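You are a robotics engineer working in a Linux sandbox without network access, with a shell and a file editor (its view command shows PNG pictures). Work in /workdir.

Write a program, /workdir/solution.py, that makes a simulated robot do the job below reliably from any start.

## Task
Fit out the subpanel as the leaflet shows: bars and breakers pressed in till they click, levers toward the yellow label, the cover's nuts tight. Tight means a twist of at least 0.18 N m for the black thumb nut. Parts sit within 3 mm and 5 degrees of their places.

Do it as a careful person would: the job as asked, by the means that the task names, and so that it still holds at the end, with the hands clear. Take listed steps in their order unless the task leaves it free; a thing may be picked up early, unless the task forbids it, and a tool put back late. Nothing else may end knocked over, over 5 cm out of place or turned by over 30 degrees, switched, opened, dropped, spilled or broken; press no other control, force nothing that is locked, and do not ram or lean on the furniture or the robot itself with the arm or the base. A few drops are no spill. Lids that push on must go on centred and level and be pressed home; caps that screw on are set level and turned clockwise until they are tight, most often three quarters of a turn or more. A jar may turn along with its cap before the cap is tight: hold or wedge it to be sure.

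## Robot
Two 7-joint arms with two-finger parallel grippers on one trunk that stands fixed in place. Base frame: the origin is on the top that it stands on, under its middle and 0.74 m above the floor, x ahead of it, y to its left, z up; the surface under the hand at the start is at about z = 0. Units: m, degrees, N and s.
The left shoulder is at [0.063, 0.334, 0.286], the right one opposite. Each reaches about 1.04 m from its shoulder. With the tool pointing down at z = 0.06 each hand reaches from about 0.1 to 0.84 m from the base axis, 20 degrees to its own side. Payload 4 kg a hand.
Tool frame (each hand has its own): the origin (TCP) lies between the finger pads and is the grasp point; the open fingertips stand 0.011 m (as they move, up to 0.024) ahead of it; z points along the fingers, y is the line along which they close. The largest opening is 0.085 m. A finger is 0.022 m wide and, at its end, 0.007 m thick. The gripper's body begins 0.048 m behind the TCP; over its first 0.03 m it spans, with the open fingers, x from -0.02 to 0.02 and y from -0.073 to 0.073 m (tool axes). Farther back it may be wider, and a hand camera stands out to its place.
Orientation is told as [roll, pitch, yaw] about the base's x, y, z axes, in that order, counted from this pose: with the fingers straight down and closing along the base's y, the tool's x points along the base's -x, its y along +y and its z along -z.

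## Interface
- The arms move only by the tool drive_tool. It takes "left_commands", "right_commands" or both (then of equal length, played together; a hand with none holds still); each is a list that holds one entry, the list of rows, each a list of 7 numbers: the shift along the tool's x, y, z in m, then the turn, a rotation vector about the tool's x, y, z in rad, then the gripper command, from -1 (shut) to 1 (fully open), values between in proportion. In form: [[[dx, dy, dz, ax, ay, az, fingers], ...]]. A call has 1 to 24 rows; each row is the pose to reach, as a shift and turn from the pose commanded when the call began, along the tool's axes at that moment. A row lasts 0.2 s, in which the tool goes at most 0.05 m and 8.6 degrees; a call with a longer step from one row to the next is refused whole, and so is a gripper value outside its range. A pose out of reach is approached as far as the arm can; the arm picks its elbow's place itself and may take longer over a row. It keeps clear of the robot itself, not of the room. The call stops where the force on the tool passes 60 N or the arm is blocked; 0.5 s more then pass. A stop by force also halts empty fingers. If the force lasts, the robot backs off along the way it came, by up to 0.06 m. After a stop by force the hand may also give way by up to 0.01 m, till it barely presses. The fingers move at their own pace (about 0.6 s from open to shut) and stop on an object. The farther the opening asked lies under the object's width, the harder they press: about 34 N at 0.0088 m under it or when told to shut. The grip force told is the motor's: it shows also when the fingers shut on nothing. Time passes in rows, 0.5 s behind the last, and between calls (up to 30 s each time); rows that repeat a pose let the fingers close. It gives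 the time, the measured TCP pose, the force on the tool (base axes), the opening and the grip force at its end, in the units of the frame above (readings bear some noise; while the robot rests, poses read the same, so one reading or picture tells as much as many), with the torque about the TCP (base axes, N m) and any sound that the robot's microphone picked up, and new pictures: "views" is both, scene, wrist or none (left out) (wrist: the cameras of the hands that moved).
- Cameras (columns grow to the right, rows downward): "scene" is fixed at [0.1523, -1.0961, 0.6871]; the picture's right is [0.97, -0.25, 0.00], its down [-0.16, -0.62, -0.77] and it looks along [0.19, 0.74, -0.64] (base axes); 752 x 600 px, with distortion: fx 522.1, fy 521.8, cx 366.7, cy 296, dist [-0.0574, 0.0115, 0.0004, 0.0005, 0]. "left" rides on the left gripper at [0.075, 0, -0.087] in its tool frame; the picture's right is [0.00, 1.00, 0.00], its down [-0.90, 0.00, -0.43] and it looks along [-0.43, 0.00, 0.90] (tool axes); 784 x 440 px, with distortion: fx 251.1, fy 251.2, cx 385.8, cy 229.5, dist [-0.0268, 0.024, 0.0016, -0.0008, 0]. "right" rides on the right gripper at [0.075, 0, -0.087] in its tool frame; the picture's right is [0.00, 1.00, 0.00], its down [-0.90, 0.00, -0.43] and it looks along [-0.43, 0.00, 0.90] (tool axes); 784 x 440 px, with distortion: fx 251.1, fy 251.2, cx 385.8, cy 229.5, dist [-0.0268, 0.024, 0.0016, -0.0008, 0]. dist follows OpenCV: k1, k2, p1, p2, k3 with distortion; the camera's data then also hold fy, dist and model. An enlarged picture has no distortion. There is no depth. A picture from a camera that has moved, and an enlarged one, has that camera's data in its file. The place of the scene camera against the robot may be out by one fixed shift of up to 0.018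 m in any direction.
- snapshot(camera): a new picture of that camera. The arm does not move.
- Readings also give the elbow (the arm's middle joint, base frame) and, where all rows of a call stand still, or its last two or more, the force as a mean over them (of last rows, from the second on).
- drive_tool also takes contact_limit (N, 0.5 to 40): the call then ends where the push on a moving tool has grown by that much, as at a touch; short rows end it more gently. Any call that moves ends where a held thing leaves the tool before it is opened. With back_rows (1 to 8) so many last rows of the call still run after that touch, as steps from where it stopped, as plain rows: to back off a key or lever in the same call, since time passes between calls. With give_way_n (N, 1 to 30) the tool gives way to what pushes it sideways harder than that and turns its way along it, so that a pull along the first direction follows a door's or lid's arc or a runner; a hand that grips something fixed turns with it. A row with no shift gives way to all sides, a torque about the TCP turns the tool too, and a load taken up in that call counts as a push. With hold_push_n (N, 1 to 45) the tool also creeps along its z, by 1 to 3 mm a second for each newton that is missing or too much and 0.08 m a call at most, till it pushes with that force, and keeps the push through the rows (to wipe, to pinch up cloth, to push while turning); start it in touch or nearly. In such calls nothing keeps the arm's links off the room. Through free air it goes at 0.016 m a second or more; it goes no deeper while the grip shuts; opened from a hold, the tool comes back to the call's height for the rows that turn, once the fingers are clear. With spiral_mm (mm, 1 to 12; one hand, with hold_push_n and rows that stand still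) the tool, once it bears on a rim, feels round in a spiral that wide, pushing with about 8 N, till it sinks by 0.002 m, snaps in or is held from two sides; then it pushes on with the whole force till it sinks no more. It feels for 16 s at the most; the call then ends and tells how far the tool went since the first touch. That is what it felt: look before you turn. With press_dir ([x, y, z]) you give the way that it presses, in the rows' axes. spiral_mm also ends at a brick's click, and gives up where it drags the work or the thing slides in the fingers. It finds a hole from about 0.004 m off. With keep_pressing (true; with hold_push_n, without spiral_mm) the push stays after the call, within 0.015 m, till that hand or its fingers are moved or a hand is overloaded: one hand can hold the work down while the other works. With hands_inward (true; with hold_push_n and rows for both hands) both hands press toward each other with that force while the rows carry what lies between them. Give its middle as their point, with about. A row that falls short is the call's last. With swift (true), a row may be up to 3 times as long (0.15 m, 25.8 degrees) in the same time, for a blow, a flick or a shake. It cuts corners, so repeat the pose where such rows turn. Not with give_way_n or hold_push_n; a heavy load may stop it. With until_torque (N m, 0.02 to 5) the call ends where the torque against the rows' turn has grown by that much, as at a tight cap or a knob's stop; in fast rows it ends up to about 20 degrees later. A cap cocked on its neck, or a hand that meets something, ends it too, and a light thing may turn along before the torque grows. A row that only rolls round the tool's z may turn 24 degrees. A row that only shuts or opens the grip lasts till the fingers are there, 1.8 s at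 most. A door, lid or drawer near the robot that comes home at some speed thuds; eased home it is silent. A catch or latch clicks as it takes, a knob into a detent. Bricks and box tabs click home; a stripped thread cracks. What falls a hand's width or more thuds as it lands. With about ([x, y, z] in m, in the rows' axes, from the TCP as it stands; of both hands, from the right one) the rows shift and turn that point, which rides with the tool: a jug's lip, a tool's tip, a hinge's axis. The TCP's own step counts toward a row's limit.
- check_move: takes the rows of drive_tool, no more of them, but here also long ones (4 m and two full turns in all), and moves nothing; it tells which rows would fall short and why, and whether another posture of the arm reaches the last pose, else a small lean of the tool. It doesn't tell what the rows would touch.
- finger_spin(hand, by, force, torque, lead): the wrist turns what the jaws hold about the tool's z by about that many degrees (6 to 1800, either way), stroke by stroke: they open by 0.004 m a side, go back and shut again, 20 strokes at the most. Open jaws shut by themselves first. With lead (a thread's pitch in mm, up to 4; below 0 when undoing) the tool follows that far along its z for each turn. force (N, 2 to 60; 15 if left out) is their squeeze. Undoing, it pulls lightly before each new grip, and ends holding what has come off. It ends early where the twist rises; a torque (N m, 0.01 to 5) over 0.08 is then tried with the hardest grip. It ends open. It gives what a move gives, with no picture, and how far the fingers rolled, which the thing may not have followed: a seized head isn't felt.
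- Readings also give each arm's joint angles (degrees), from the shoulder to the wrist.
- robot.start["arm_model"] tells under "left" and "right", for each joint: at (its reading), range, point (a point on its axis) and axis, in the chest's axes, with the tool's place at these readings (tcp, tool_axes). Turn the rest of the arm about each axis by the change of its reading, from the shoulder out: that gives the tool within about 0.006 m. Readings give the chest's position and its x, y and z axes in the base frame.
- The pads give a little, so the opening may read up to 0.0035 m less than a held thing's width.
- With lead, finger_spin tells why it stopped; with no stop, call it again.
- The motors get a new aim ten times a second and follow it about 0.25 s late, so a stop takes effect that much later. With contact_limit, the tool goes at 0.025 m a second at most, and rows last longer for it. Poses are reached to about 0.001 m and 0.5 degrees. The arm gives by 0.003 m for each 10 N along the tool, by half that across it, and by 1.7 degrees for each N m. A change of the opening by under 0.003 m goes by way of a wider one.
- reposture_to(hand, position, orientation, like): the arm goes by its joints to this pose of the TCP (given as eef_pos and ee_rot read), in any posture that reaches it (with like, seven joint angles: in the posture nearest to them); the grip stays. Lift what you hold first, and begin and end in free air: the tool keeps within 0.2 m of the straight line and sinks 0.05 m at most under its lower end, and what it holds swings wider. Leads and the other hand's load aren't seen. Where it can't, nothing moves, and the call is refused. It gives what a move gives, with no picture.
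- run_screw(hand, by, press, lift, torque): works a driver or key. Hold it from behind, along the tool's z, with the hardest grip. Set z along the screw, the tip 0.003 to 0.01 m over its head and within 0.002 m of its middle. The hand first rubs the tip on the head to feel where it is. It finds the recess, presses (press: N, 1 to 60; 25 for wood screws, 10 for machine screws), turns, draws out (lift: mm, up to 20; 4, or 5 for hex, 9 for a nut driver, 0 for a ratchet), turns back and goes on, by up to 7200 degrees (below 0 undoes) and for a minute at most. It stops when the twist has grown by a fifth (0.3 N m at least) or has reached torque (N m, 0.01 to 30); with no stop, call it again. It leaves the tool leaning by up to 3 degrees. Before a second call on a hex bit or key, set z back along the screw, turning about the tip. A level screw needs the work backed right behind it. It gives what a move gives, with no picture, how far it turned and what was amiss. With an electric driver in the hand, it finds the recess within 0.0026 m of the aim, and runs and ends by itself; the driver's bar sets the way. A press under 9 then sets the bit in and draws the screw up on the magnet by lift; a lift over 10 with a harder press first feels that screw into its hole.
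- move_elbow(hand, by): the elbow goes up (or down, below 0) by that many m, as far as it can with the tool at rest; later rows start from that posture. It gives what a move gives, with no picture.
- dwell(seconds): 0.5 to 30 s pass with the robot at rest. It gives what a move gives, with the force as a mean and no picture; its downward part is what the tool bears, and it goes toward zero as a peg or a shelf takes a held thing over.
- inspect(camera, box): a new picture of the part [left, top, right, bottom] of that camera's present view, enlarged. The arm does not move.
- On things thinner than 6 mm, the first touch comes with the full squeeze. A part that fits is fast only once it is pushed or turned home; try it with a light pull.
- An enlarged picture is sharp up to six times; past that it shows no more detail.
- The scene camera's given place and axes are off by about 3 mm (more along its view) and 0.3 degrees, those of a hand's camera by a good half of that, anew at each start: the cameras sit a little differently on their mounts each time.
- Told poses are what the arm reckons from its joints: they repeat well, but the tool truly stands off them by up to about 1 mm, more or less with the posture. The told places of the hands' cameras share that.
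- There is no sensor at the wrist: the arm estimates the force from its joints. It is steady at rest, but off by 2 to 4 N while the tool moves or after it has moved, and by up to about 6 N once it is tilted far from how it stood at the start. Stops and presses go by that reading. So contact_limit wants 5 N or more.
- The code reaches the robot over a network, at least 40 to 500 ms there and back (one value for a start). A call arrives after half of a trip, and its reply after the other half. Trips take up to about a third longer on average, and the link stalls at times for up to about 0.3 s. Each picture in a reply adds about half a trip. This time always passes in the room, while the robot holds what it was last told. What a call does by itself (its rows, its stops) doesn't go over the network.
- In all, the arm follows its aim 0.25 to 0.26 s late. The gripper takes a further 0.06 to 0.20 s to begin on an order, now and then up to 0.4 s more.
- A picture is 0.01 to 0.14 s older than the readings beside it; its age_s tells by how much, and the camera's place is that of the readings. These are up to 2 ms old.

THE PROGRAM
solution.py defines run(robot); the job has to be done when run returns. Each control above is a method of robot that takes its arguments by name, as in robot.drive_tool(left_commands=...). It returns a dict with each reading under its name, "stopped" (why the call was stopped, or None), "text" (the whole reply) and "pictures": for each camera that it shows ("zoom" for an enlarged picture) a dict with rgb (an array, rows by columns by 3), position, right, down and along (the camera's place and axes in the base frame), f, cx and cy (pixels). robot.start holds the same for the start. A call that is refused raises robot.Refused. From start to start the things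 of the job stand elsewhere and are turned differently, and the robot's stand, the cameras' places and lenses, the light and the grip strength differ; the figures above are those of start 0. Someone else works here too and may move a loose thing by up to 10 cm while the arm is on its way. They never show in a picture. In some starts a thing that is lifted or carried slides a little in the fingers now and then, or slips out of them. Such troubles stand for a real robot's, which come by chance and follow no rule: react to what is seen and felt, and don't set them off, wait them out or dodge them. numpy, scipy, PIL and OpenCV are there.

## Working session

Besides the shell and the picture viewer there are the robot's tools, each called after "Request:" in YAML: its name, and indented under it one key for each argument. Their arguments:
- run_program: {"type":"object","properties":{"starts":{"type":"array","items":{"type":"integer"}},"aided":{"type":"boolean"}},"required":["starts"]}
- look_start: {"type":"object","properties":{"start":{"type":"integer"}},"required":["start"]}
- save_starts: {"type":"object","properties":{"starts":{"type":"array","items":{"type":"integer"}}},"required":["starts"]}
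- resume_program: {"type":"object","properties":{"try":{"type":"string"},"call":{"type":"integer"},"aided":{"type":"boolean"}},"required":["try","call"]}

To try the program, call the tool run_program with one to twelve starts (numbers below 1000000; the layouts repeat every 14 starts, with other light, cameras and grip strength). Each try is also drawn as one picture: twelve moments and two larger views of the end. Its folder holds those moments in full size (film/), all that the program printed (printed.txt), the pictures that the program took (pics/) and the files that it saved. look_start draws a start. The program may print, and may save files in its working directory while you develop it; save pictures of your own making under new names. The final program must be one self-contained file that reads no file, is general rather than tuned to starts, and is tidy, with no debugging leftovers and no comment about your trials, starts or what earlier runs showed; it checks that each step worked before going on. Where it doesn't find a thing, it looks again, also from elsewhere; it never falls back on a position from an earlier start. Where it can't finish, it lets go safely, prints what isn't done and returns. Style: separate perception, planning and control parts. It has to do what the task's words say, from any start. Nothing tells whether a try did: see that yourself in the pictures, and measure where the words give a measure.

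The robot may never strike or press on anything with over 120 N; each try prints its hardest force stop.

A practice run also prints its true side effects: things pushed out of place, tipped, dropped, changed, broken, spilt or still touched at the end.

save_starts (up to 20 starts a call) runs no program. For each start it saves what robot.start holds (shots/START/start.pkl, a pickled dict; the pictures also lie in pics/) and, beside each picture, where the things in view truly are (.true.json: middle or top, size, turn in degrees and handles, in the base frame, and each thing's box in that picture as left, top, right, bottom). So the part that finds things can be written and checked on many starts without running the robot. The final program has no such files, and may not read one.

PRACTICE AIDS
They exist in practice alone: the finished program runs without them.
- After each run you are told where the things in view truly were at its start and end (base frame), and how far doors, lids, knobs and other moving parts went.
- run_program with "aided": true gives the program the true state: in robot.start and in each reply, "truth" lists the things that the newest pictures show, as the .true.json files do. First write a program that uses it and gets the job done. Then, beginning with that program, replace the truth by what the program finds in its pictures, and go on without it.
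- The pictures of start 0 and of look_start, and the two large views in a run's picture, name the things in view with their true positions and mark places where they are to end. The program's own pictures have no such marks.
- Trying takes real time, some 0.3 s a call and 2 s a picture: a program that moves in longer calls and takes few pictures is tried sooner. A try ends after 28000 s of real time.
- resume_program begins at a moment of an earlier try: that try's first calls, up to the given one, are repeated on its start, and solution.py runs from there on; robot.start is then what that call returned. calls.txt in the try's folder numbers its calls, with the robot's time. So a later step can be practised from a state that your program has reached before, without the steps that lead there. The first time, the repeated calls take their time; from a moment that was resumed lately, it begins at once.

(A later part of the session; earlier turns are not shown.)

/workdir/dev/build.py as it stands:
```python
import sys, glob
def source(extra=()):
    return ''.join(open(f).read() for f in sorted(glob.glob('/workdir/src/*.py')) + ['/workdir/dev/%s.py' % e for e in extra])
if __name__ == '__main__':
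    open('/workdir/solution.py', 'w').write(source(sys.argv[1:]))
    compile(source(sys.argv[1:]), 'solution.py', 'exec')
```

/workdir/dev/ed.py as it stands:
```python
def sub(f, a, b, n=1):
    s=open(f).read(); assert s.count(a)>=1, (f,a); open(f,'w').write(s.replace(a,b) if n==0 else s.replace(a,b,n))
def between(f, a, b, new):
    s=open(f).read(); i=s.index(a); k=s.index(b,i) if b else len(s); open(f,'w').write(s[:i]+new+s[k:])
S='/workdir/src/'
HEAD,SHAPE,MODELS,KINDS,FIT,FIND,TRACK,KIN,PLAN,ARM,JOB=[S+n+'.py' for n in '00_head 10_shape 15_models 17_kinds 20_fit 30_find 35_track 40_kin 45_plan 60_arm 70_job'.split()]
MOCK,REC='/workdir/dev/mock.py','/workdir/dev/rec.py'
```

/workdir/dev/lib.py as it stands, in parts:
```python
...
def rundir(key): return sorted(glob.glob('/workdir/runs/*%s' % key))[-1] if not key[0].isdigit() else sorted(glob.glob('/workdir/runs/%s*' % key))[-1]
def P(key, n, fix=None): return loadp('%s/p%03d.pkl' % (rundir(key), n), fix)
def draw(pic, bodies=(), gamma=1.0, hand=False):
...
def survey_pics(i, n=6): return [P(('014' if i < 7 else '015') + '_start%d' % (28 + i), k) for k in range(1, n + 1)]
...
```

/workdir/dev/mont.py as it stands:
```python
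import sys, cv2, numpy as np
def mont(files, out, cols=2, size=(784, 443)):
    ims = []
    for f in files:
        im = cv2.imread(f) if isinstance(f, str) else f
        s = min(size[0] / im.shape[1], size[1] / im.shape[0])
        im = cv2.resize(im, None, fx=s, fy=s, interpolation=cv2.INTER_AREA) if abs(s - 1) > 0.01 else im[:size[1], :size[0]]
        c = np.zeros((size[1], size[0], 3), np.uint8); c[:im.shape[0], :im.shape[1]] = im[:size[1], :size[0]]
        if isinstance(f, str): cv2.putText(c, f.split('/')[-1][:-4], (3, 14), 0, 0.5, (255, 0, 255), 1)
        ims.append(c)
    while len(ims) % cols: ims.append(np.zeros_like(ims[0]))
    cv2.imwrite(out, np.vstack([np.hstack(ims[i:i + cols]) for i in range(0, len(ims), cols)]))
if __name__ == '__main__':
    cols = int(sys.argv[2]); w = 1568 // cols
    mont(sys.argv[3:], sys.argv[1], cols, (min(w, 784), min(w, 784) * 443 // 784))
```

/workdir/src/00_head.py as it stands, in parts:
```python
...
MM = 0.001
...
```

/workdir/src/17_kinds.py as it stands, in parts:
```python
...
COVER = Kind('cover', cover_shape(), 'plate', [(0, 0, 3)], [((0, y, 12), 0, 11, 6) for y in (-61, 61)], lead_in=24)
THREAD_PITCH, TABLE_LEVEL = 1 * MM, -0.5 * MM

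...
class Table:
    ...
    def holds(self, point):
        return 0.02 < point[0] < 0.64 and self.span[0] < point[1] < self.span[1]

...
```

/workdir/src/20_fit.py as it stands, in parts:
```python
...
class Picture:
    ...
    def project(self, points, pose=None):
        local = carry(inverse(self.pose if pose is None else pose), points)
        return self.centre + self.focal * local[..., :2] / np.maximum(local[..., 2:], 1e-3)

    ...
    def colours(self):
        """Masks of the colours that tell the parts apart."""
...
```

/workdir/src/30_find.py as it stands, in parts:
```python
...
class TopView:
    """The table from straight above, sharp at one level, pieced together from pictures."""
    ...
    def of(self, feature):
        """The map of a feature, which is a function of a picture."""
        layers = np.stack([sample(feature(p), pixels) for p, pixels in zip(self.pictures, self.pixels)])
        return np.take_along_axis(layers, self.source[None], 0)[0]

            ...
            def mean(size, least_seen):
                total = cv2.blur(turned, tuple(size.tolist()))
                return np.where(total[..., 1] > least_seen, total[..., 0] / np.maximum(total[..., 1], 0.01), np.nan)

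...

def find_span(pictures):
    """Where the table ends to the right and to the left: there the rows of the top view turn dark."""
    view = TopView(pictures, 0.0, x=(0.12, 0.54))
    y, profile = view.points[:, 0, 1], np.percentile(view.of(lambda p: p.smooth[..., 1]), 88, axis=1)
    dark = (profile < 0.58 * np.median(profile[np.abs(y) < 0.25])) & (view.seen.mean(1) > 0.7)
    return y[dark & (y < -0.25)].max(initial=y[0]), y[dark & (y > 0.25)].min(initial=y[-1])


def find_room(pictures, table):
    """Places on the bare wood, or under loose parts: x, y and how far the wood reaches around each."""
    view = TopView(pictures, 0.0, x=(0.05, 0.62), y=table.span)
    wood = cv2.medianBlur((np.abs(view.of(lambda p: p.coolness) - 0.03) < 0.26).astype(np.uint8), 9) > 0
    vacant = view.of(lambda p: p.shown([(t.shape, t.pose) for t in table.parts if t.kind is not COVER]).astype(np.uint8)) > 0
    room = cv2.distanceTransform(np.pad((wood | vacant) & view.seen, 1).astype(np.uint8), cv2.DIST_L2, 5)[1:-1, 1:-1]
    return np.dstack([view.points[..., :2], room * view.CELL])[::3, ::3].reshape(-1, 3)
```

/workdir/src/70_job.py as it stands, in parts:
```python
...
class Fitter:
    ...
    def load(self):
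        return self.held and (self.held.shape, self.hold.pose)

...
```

Request:
run_program:
  starts: [49]

```text
start 49: the program ran to its end; ended at 1134 s after 508 calls; force stops 0; side effects: none; picture: runs/022_start49/film.png
truly, at the start (base frame, m): subpanel housing middle [0.328, 0.125, 0.044], turned -169.0 degrees; cable grommet middle [0.175, 0.592, 0.015], turned 19.0 degrees; cable grommet middle [0.157, 0.337, 0.015], turned 112.0 degrees; subpanel cover middle [0.323, -0.266, 0.015], turned -7.0 degrees; green double breaker middle [0.142, 0.519, 0.033], turned 76.0 degrees; red breaker middle [0.277, 0.66, 0.033], turned 94.0 degrees; yellow breaker middle [0.288, 0.565, 0.037], turned 117.0 degrees; blue breaker middle [0.406, 0.536, 0.037], turned 5.0 degrees; red breaker middle [0.439, 0.707, 0.033], turned -147.0 degrees; blue breaker middle [0.475, 0.412, 0.037], turned -90.0 degrees; yellow breaker middle [0.466, 0.533, 0.037], turned 162.0 degrees; white neutral bar middle [0.445, -0.092, 0.012], turned -178.0 degrees; green ground bar middle [0.335, 0.461, 0.016], turned -8.0 degrees; black thumb nut middle [0.24, 0.448, 0.016], turned -134.0 degrees; black thumb nut middle [0.137, 0.441, 0.011], turned -26.0 degrees; subpanel leaflet middle [0.659, 0.124, 0.133], turned -82.0 degrees
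truly, at the end (base frame, m): subpanel housing middle [0.328, 0.125, 0.044], turned -169.0 degrees; cable grommet middle [0.175, 0.592, 0.015], turned 19.0 degrees; cable grommet middle [0.157, 0.337, 0.015], turned 112.0 degrees; subpanel cover middle [0.323, -0.266, 0.015], turned -7.0 degrees; green double breaker middle [0.403, 0.14, 0.063], turned -169.0 degrees; red breaker middle [0.277, 0.66, 0.033], turned 94.0 degrees; yellow breaker middle [0.288, 0.565, 0.037], turned 117.0 degrees; blue breaker middle [0.406, 0.536, 0.037], turned 5.0 degrees; red breaker middle [0.439, 0.707, 0.033], turned -147.0 degrees; blue breaker middle [0.475, 0.412, 0.037], turned -90.0 degrees; yellow breaker middle [0.466, 0.533, 0.037], turned 162.0 degrees; white neutral bar middle [0.34, 0.06, 0.044], turned -169.0 degrees; green ground bar middle [0.315, 0.19, 0.044], turned 11.0 degrees; black thumb nut middle [0.24, 0.448, 0.016], turned -134.0 degrees; black thumb nut middle [0.137, 0.441, 0.011], turned -26.0 degrees; cream breaker tray middle [0.375, 0.49, 0.007], turned -90.0 degrees
4 find p66  
 560 c267 find p67  
 566 c270 find p68  
 577 c273 find p69  
 583 c276 find p70  
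 591 c279 find p71  
 605 c282 find p72  
 612 c285 find p73  
 621 c288 find p74  
 627 c291 find p75  
 627 c291 == red breaker None 
red breaker: none is in sight and within reach
 629 c294 find p76  
 635 c297 find p77  
 644 c300 find p78  
 648 c303 find p79  
 654 c306 find p80  
 660 c309 find p81  
 667 c312 find p82  
 672 c315 find p83  
 682 c318 find p84  
 690 c321 find p85  
 695 c324 find p86  
 704 c327 find p87  
 704 c327 == red breaker None 
red breaker: none is in sight and within reach
 707 c330 find p88  
 713 c333 find p89  
 718 c336 find p90  
 728 c339 find p91  
 734 c342 find p92  
 744 c345 find p93  
 751 c348 find p94  
 759 c351 find p95  
 773 c354 find p96  
 780 c357 find p97  
 789 c360 find p98  
 795 c363 find p99  
 795 c363 == red breaker None 
red breaker: none is in sight and within reach
 797 c366 find p100  
 803 c369 find p101  
 812 c372 find p102  
 816 c375 find p103  
 822 c378 find p104  
 828 c381 find p105  
 835 c384 find p106  
 840 c387 find p107  
 850 c390 find p108  
 858 c393 find p109  
 863 c396 find p110  
 872 c399 find p111  
 872 c399 == red breaker None 
red breaker: none is in sight and within reach
 874 c402 find p112  
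 881 c405 find p113  
 886 c408 find p114  
 896 c411 find p115  
 902 c414 find p116  
 912 c417 find p117  
 918 c420 find p118  
 927 c423 find p119  
 941 c426 find p120  
 948 c429 find p121  
 957 c432 find p122  
 962 c435 find p123  
 962 c435 == red breaker None 
red breaker: none is in sight and within reach
 965 c438 find p124  
 970 c441 find p125  
 980 c444 find p126  
 984 c447 find p127  
 990 c450 find p128  
 996 c453 find p129  
1003 c456 find p130  
1008 c459 find p131  
1018 c462 find p132  
1026 c465 find p133  
1031 c468 find p134  
1040 c471 find p135  
1040 c471 == red breaker None 
red breaker: none is in sight and within reach
1042 c474 find p136  
1049 c477 find p137  
1053 c480 find p138  
1063 c483 find p139  
1069 c486 find p140  
1080 c489 find p141  
1086 c492 find p142  
1094 c495 find p143  
1109 c498 find p144  
1116 c501 find p145  
1124 c504 find p146  
1130 c507 find p147  
1130 c507 == red breaker None 
red breaker: none is in sight and within reach
Stopped, as the red breaker could not be fitted. Not done: red breaker, yellow breaker, blue breaker, red breaker, blue breaker, yellow breaker, grommet, grommet, cover, thumb nut, thumb nut.
```

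```bash
cd /workdir; head -75 runs/022_start49/printed.txt | cut -c1-200
```

```text
  42 c23 housing [328.7 126.9 -1.5 | 0.0 0.1 10.7] 0.94 (6.0s)
  42 c23 leaflet [565.6 111.8 0.0 | 54.0 0.0 -82.0] 0.68 
  42 c23 find p6 
        cover [324.3 -265.4 3.5 | 0.0 -0.0 173.0] 0.99
        green bar [335.8 461.6 1.2 | 0.0 -0.0 172.3] 0.90
        green breaker [143.2 520.4 -0.6 | 0.0 -0.0 75.6] 0.89
        blue breaker [407.7 538.0 1.3 | 0.0 -0.0 5.1] 0.96
        blue breaker [476.7 413.2 1.5 | -0.0 -0.0 -90.1] 0.94
        yellow breaker [468.1 534.8 1.8 | -0.0 0.0 161.1] 0.96
        yellow breaker [288.9 566.1 1.3 | -0.0 0.0 117.0] 0.91
        grommet [176.1 594.2 0.8 | -0.0 0.0 19.3] 0.97
        grommet [158.9 339.8 1.2 | 0.0 0.0 112.9] 0.95
        thumb nut [139.2 442.6 1.2 | -0.0 0.0 -5.4] 0.93
        thumb nut [243.5 450.4 1.9 | 0.0 0.0 14.6] 0.93
        white bar [446.6 -91.9 2.9 | 0.0 -0.0 2.1] 0.96 (13.2s)
  42 c23 == green bar ('left', '[335.8 461.6 1.2 | 0.0 -0.0 172.3]', 'seat', 'hold 0 cost 36') 
  88 c35 calib p9 [328.2 125.1 -0.5 | -0.0 -0.0 10.8] 0.93 fix [-1.1 -0.3 -0.5] [-0.28  0.11  0.05] (1.2s)
  88 c35 label -1.00 
  88 c35 == green bar ('left', '[335.8 461.6 1.2 | 0.0 -0.0 172.3]', 'seat', 'hold 0 cost 9') 
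  96 c39    resting p10 [335.3 460.8 3.1 | 0.0 0.0 172.5] d [0.3 0.9 1.9 | -0.0 0.0 0.2] 0.94 
 103 c42    resting p11 [335.4 460.8 3.7 | -0.0 0.0 172.4] d [-0.1 -0.1 0.6 | -0.0 0.0 -0.1] 0.90 
 112 c47    picked w 8.8 (8.4) off [-0.2 0.0 0.4 | 0.0 0.0 0.0] 
 118 c50    held p12 [-0.3 -0.1 -0.0 | 0.0 0.3 -0.1] 0.77 
 118 c50    housing p12 [-0.1 0.1 0.7 | 0.1 -0.0 0.0] 0.87 
 127 c55    held p13 [0.0 -0.2 -0.1 | -0.0 0.1 0.2] 0.87 
 127 c55    housing p13 [0.2 -0.4 -0.1 | 0.0 0.0 -0.0] 0.90 
 133 c59      drive_tool 8 stopped: stopped in row 9 (left hand): the force on the tool changed by as much | heard: snap | F [-1.0, -1.8, 1.2] z 73.6 w 8.8 
 133 c59    press True at [0.2 0.1 0.3 | 0.0 0.4 -0.1] 
 137 c62    housing p14 [-0.2 0.2 -0.4 | 0.0 0.0 0.1] 0.89 
 137 c62    in seat p14 [0.1 0.0 0.1 | 0.2 0.5 -0.0] 
 137 c62 == white bar ('left', '[446.6 -91.9 2.9 | 0.0 -0.0 2.1]', 'seat', 'hold 0 cost 6') 
 143 c65    resting p15 [445.4 -91.7 0.9 | -0.0 -0.0 2.3] d [-1.1 0.2 -2.0 | -0.0 -0.0 0.2] 0.90 
 149 c68    resting p16 [445.3 -91.5 -0.8 | -0.0 -0.1 2.4] d [-0.2 0.2 -1.7 | -0.0 -0.1 0.1] 0.89 
 160 c74    picked w 8.8 (8.4) off [0.3 0.0 0.2 | 0.0 0.0 0.0] 
 164 c77    held p17 [-0.2 -0.3 -0.8 | -0.0 0.6 -0.1] 0.91 
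 164 c77    housing p17 [0.1 -0.4 0.0 | -0.0 0.0 -0.0] 0.90 
 172 c82    held p18 [0.0 0.2 -0.4 | -0.0 0.4 0.1] 0.92 
 172 c82    housing p18 [-0.2 0.2 0.3 | -0.0 0.0 -0.2] 0.75 
 179 c86      drive_tool 8 stopped: stopped in row 9 (left hand): the force on the tool changed by as much | heard: snap | F [-0.8, 0.2, 1.2] z 72.5 w 8.8 
 179 c86    press True at [0.2 0.2 0.4 | 0.4 -0.6 -0.0] 
 182 c89    housing p19 [0.2 -0.1 -0.3 | -0.0 0.0 0.2] 0.85 
 182 c89    in seat p19 [0.1 0.1 1.5 | 0.2 -0.2 -0.2] 
 182 c89 == green breaker ('left', '[143.2 520.4 -0.6 | 0.0 -0.0 75.6]', 'relay [374.0 312.0 0.0 | 0.0 0.0 -90.0]', 'hold 4 cost 24') (1.6s)
 192 c93    resting p20 [142.4 518.1 -0.8 | 0.0 0.0 75.7] d [-2.4 0.2 -0.2 | -0.0 0.0 0.1] 0.95 
 199 c96    resting p21 [142.2 518.0 -0.7 | -0.0 0.1 75.7] d [-0.1 0.1 0.2 | -0.0 0.1 -0.0] 0.93 
 211 c102    picked w 75.2 (75.0) off [0.5 0.0 -0.0 | 0.0 0.0 0.0] 
 218 c106    held p22 [-0.9 -0.1 -0.3 | 0.1 -0.5 -0.1] 0.79 
 228 c110      drive_tool 6 stopped: stopped in row 8 (left hand): the force on the tool changed by as much | heard: None | F [0.4, 0.1, -1.1] z 28.7 w 75.2 
 232 c112 == green breaker ('left', '[374.0 312.0 0.0 | 0.0 0.0 -90.0]', 'seat', 'hold 0 cost 6') 
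 235 c115    resting p23 [374.8 310.7 -0.8 | 0.0 0.0 -89.6] d [1.3 0.8 -0.8 | 0.0 0.0 0.4] 0.95 
 242 c118    resting p24 [374.8 310.9 -0.9 | 0.0 0.1 -89.7] d [-0.3 0.0 -0.1 | 0.0 0.1 -0.0] 0.96 
 254 c124    picked w 50.0 (49.8) off [-0.2 0.0 -1.0 | 0.0 0.0 0.0] 
 258 c127    held p25 [0.6 0.3 0.6 | -0.2 -0.7 -0.1] 0.80 
 258 c127    housing p25 [0.2 0.1 0.1 | 0.0 -0.0 -0.1] 0.87 
 267 c132    held p26 [-0.1 -0.4 0.2 | 0.0 -0.3 -0.1] 0.80 
 267 c132    housing p26 [0.4 0.1 0.5 | 0.0 0.0 0.1] 0.79 
 274 c136      drive_tool 8 stopped: stopped in row 12 (left hand): the force on the tool changed by as muc | heard: snap | F [-0.8, -1.3, -2.4] z 92.5 w 50.0 
 274 c136    press True at [-0.5 0.2 0.1 | 0.2 0.3 -0.1] 
 277 c139    housing p27 [0.4 0.1 -0.1 | 0.0 -0.0 -0.0] 0.82 
 277 c139    in seat p27 [-0.2 -0.0 -0.7 | -0.1 -0.5 -0.2] 
 281 c142 find p28  
 289 c145 find p29  
 293 c148 find p30  
 302 c151 find p31  
 310 c154 find p32  
 315 c157 find p33  
 324 c160 find p34  
 331 c164 find p35  
 338 c168 find p36  
 349 c172 find p37  
 360 c177 find p38  
 366 c180 find p39  
 366 c180 == red breaker None 
red breaker: none is in sight and within reach
 369 c183 find p40  
```

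View /workdir/runs/022_start49/film.png

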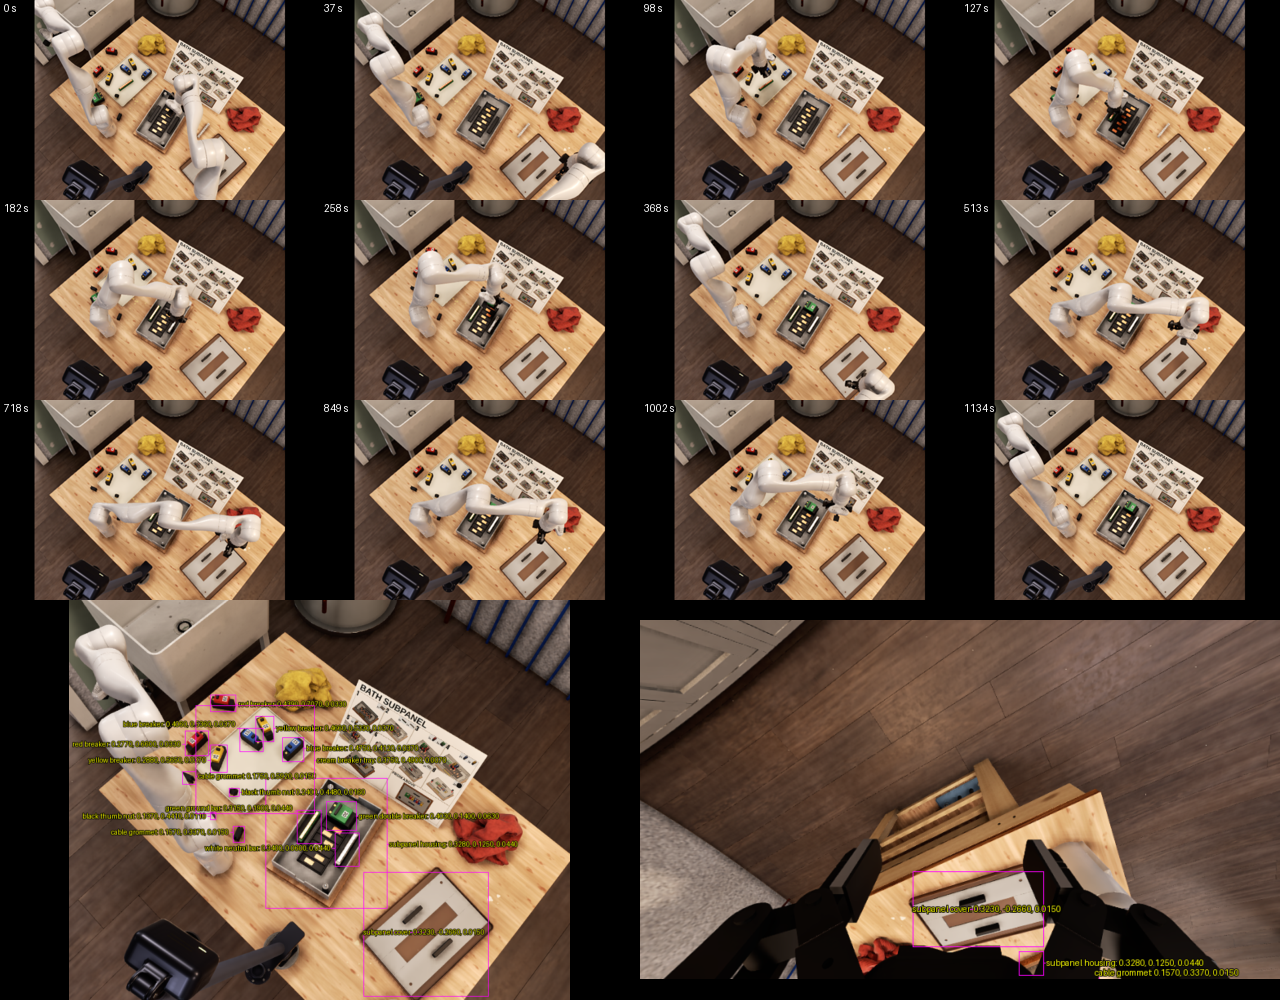

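```bash
cd /workdir/dev; python3 - <<E
from lib import *
s = pickle.load(open(sorted(glob.glob(rundir('022')+'/state*'))[-1],'rb')); print(s['span'])
pics=[P('022',k) for k in range(1,7)]
view = TopView(pics, 0.0, x=(0.12, 0.54))
y, profile = view.points[:, 0, 1], np.percentile(view.of(lambda p: p.smooth[..., 1]), 88, axis=1)
print(np.c_[y,profile,view.seen.mean(1)][::12].round(2).tolist())
ims=[draw(p) for p in pics]
cv2.imwrite('/tmp/a.png', np.vstack([np.hstack(ims[i:i+2]) for i in (0,2,4)]))
for p in pics:
    for pt in ([0.277,0.66,0.05],[0.439,0.707,0.05]):
        px=p.project(np.array(pt))
        if p.holds(px): c,r=px.astype(int); print(p.name[-8:], px.round(), p.colours['red'][r-12:r+12,c-12:c+12].mean(), np.median(p.smooth[r-5:r+5,c-5:c+5].reshape(-1,3),0))
E
```

```text
(np.float64(-0.46199999999999963), np.float64(0.6120000000000013))
[[-0.9, 176.0, 0.0], [-0.86, 175.32, 0.0], [-0.83, 176.0, 0.0], [-0.79, 80.0, 1.0], [-0.76, 82.0, 1.0], [-0.72, 83.0, 1.0], [-0.68, 81.32, 1.0], [-0.65, 82.0, 1.0], [-0.61, 66.32, 1.0], [-0.58, 159.64, 1.0], [-0.54, 74.0, 1.0], [-0.5, 77.32, 1.0], [-0.47, 71.0, 1.0], [-0.43, 188.32, 1.0], [-0.4, 173.32, 1.0], [-0.36, 176.0, 1.0], [-0.32, 176.0, 1.0], [-0.29, 183.0, 1.0], [-0.25, 187.0, 1.0], [-0.22, 188.0, 1.0], [-0.18, 187.32, 1.0], [-0.14, 186.32, 1.0], [-0.11, 183.0, 1.0], [-0.07, 184.32, 1.0], [-0.04, 187.0, 1.0], [0.0, 165.0, 1.0], [0.04, 148.32, 1.0], [0.07, 127.32, 1.0], [0.11, 141.0, 1.0], [0.14, 135.0, 1.0], [0.18, 137.0, 1.0], [0.22, 145.32, 1.0], [0.25, 150.32, 1.0], [0.29, 162.32, 1.0], [0.32, 172.32, 1.0], [0.36, 146.32, 1.0], [0.4, 202.0, 1.0], [0.43, 201.0, 1.0], [0.47, 199.0, 1.0], [0.5, 206.0, 1.0], [0.54, 204.0, 1.0], [0.58, 201.32, 1.0], [0.61, 95.32, 1.0], [0.65, 166.32, 1.0], [0.68, 162.0, 1.0], [0.72, 165.0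, 1.0], [0.76, 176.0, 1.0], [0.79, 52.0, 1.0], [0.83, 52.0, 0.0], [0.86, 53.32, 0.0]]
p001.pkl [323. 191.] 0.5902777777777778 [158.  35.  28.]
p001.pkl [510. 131.] 0.7291666666666666 [191.   65.   55.5]
```

View /tmp/a.png

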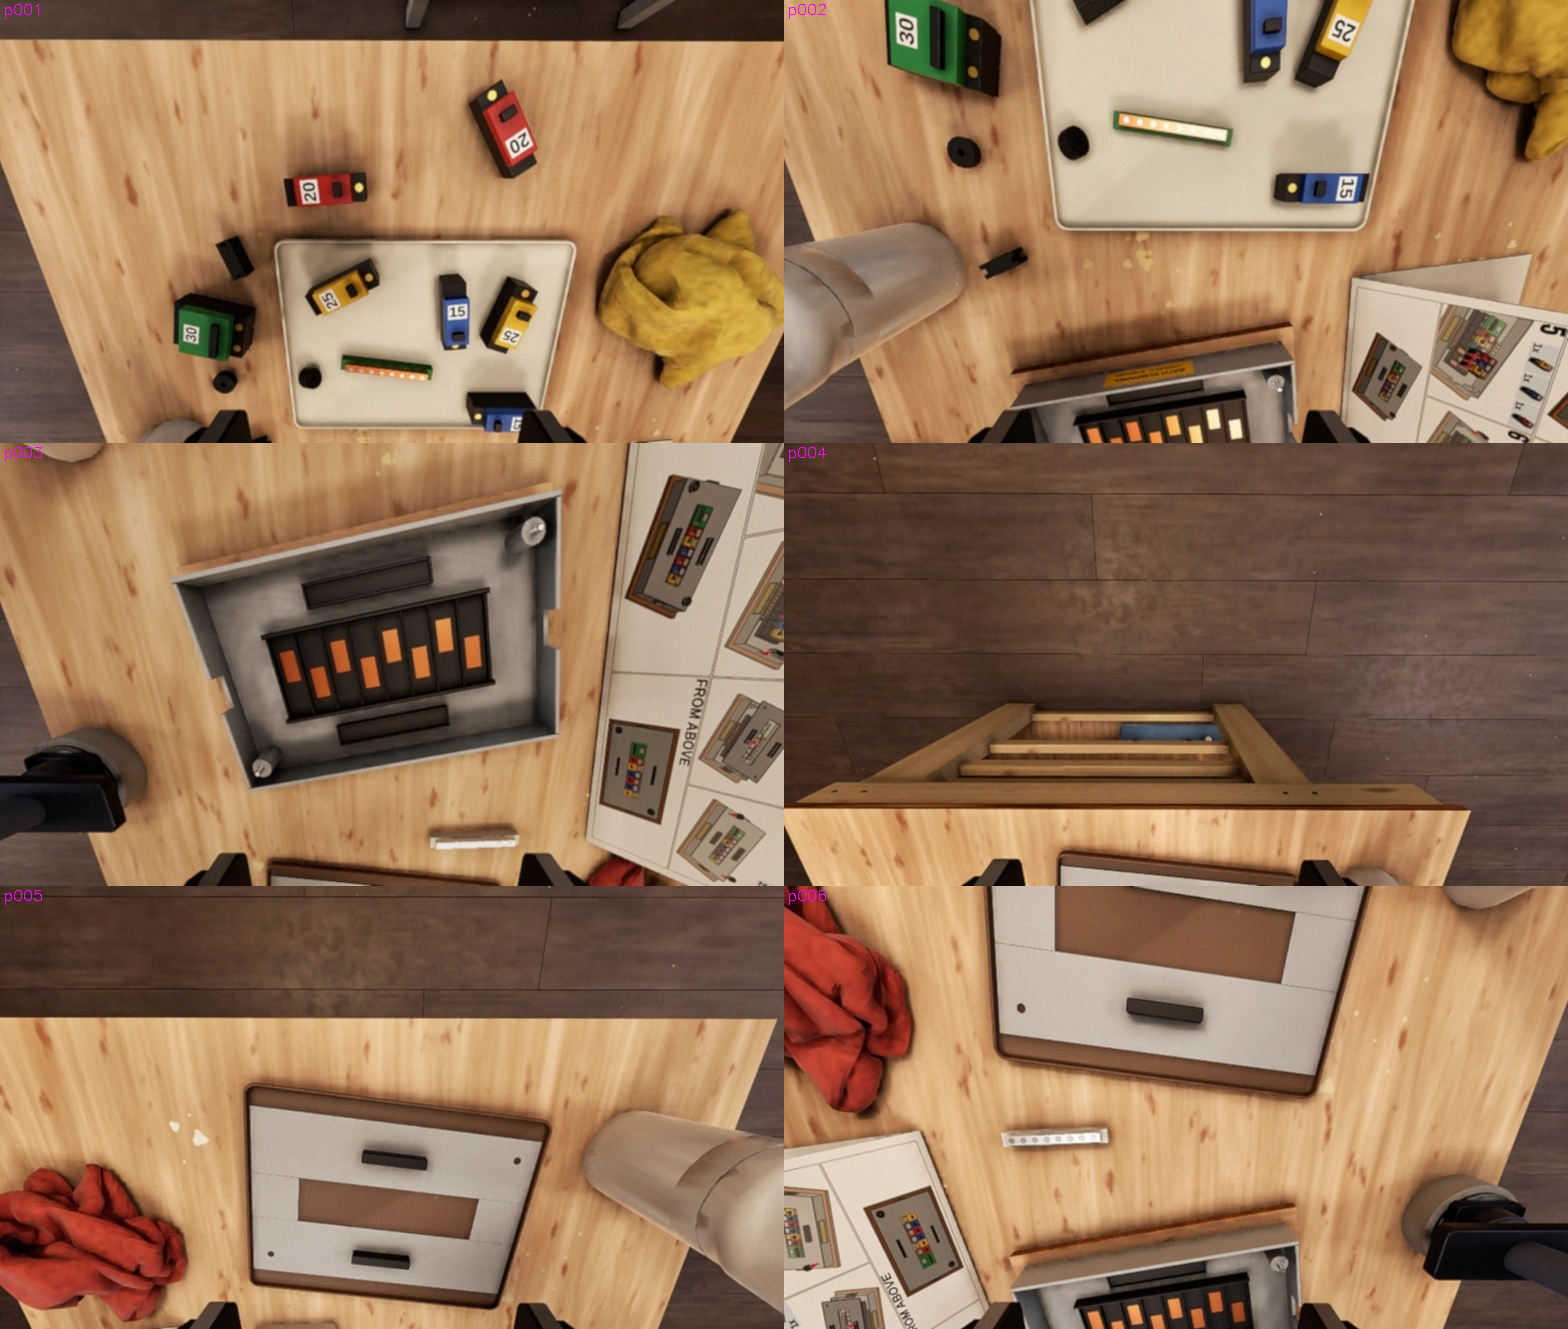

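```bash
cd /workdir/dev; python3 - <<E
from ed import *
between(FIND,'def find_span(','def find_room(','''def find_span(pictures):
    """Where the table ends to the right and to the left: between these ends the rows of the top view are bright."""
    view = TopView(pictures, 0.0, x=(0.12, 0.54))
    y, profile = view.points[:, 0, 1], np.percentile(view.of(lambda p: p.smooth[..., 1]), 88, axis=1)
    bright = np.clip(profile / np.median(profile[np.abs(y) < 0.25]) - 0.62, -0.15, 0.15) * (view.seen.mean(1) > 0.7)
    middle = max(y[np.abs(y) < 0.35], key=lambda middle: bright[np.abs(y - middle) < TABLE_WIDTH / 2].sum())
    return middle - TABLE_WIDTH / 2, middle + TABLE_WIDTH / 2


''')
sub(KINDS,'THREAD_PITCH, TABLE_LEVEL = 1 * MM, -0.5 * MM','THREAD_PITCH, TABLE_LEVEL, TABLE_WIDTH = 1 * MM, -0.5 * MM, 1.245')
E
python3 - <<E
from lib import *
for i in range(14): print(i, np.round(find_span(survey_pics(i)),3))
print(np.round(find_span([P('022',k) for k in range(1,7)]),3))
E
cat x_survey.py t_find.py tf.sh
```

```text
0 [-0.865  0.38 ]
1 [-0.46   0.785]
2 [-0.466  0.779]
3 [-0.409  0.836]
4 [-0.811  0.434]
5 [-0.409  0.836]
6 [-0.463  0.782]
7 [-0.466  0.779]
8 [-0.463  0.782]
9 [-0.466  0.779]
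10 [-0.865  0.38 ]
11 [-0.469  0.776]
12 [-0.463  0.782]
13 [-0.58   0.665]
[-0.463  0.782]

def run(robot):
    t0 = time.time()
    arms = [Arm(robot, 'left'), Arm(robot, 'right')]
    pl = Planner(Table(), arms)
    def go(a, T):
        q = a.chain.solve(T) if T.shape == (4, 4) else T
        for s in pl.route(a, q):
            a.reposture(s)
            for b in arms: b.reply = a.reply
        if np.abs(a.joints - q).max() > 0.1: print(np.degrees(q).round(), np.degrees(a.joints).round())
    arms2 = sorted(arms, key=lambda a: abs(a.pose[1, 3]))
    for a in arms2:
        go(a, pointing_down(0.32, a.outward * 0.60, 0.34, -90 * a.outward))
    for a in arms2[::-1]:
        for x, y in [(0.32, 0.60), (0.34, 0.35), (0.32, 0.09)]:
            go(a, pointing_down(x, a.outward * y, 0.34, -90 * a.outward))
            a.follow([a.aim])
            a.picture([392 - 255, 0, 392 + 255, 286])
        if a is arms2[1]: go(a, pl.parking[a])
    a = arms2[0]
    go(a, standing(0.36, a.outward * 0.05, 0.33, 0) @ turn('y', -30) @ pointing_down(0, 0, 0, 0))
    a.picture([392 - 300, 0, 392 + 300, 336])
    print(_t, time.time() - t0)
import sys; sys.path.insert(0, '/workdir/dev')
from lib import *
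for i in [int(a) for a in sys.argv[1:]]:
    pics = survey_pics(i); H, parts = true_things(i)
    t0 = time.time()
    h = find_housing(pics); l = find_leaflet(pics, [(HOUSING, h.pose)]); t1 = time.time()
    d = inverse(H.pose) @ h.pose
    print(i, 'housing %.2f err %.1f yaw %.1f label %.2f | leaflet %.2f' % (h.score, np.linalg.norm(d[:2, 3]) / MM, yaw_of(d), label_evidence(pics, H.pose), l.score), carry(l.pose, LEAFLET.middle).round(3), round(yaw_of(l.pose)), '%.1fs' % (t1 - t0))
    T = Table(); T.housing = Thing(HOUSING, h.pose); T.leaflet = Thing(LEAFLET, l.pose); T.span = find_span(pics)
    found = find_parts(pics, [k for k, _ in STEPS], T)
    out = []
    for t in parts:
        m = [f for f in found if np.linalg.norm((f.middle - t.middle)[:2]) < 0.012 and f.kind is t.kind]
        if not m: out.append('MISSING %s %s' % (t.kind.name, t.middle.round(3))); continue
        f = m[0]; found.remove(f)
        dy = (yaw_of(f.pose) - yaw_of(t.pose) + 180) % 360 - 180
        if t.kind.turns != (0,): dy = (dy + 90) % 180 - 90
        if t.kind is NUT: dy = 0
        bad = abs(dy) > 5 or abs(tilt_of(f.pose) - t.tilt) > 10 or np.linalg.norm((f.middle - t.middle)[:2]) > 0.008
        out.append('%s%.2f' % (t.kind.name[:2] + t.kind.name[-1], f.score) + (' (BAD dy %.0f tilt %.0f/%.0f d %.1f)' % (dy, tilt_of(f.pose), t.tilt, np.linalg.norm((f.middle - t.middle)[:2]) / MM) if bad else ''))
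    print('   ', np.round(T.span, 2), ' '.join(out), *['EXTRA %s %s %.2f' % (f.kind.name, f.middle.round(3), f.score) for f in found], '%.1fs' % (time.time() - t1))
export OMP_NUM_THREADS=1
python3 dev/t_find.py 0 1 2 3 4 5 6 > /tmp/f1.txt 2>&1 &
python3 dev/t_find.py 7 8 9 10 11 12 13 > /tmp/f2.txt 2>&1
wait; cat /tmp/f1.txt /tmp/f2.txt
```

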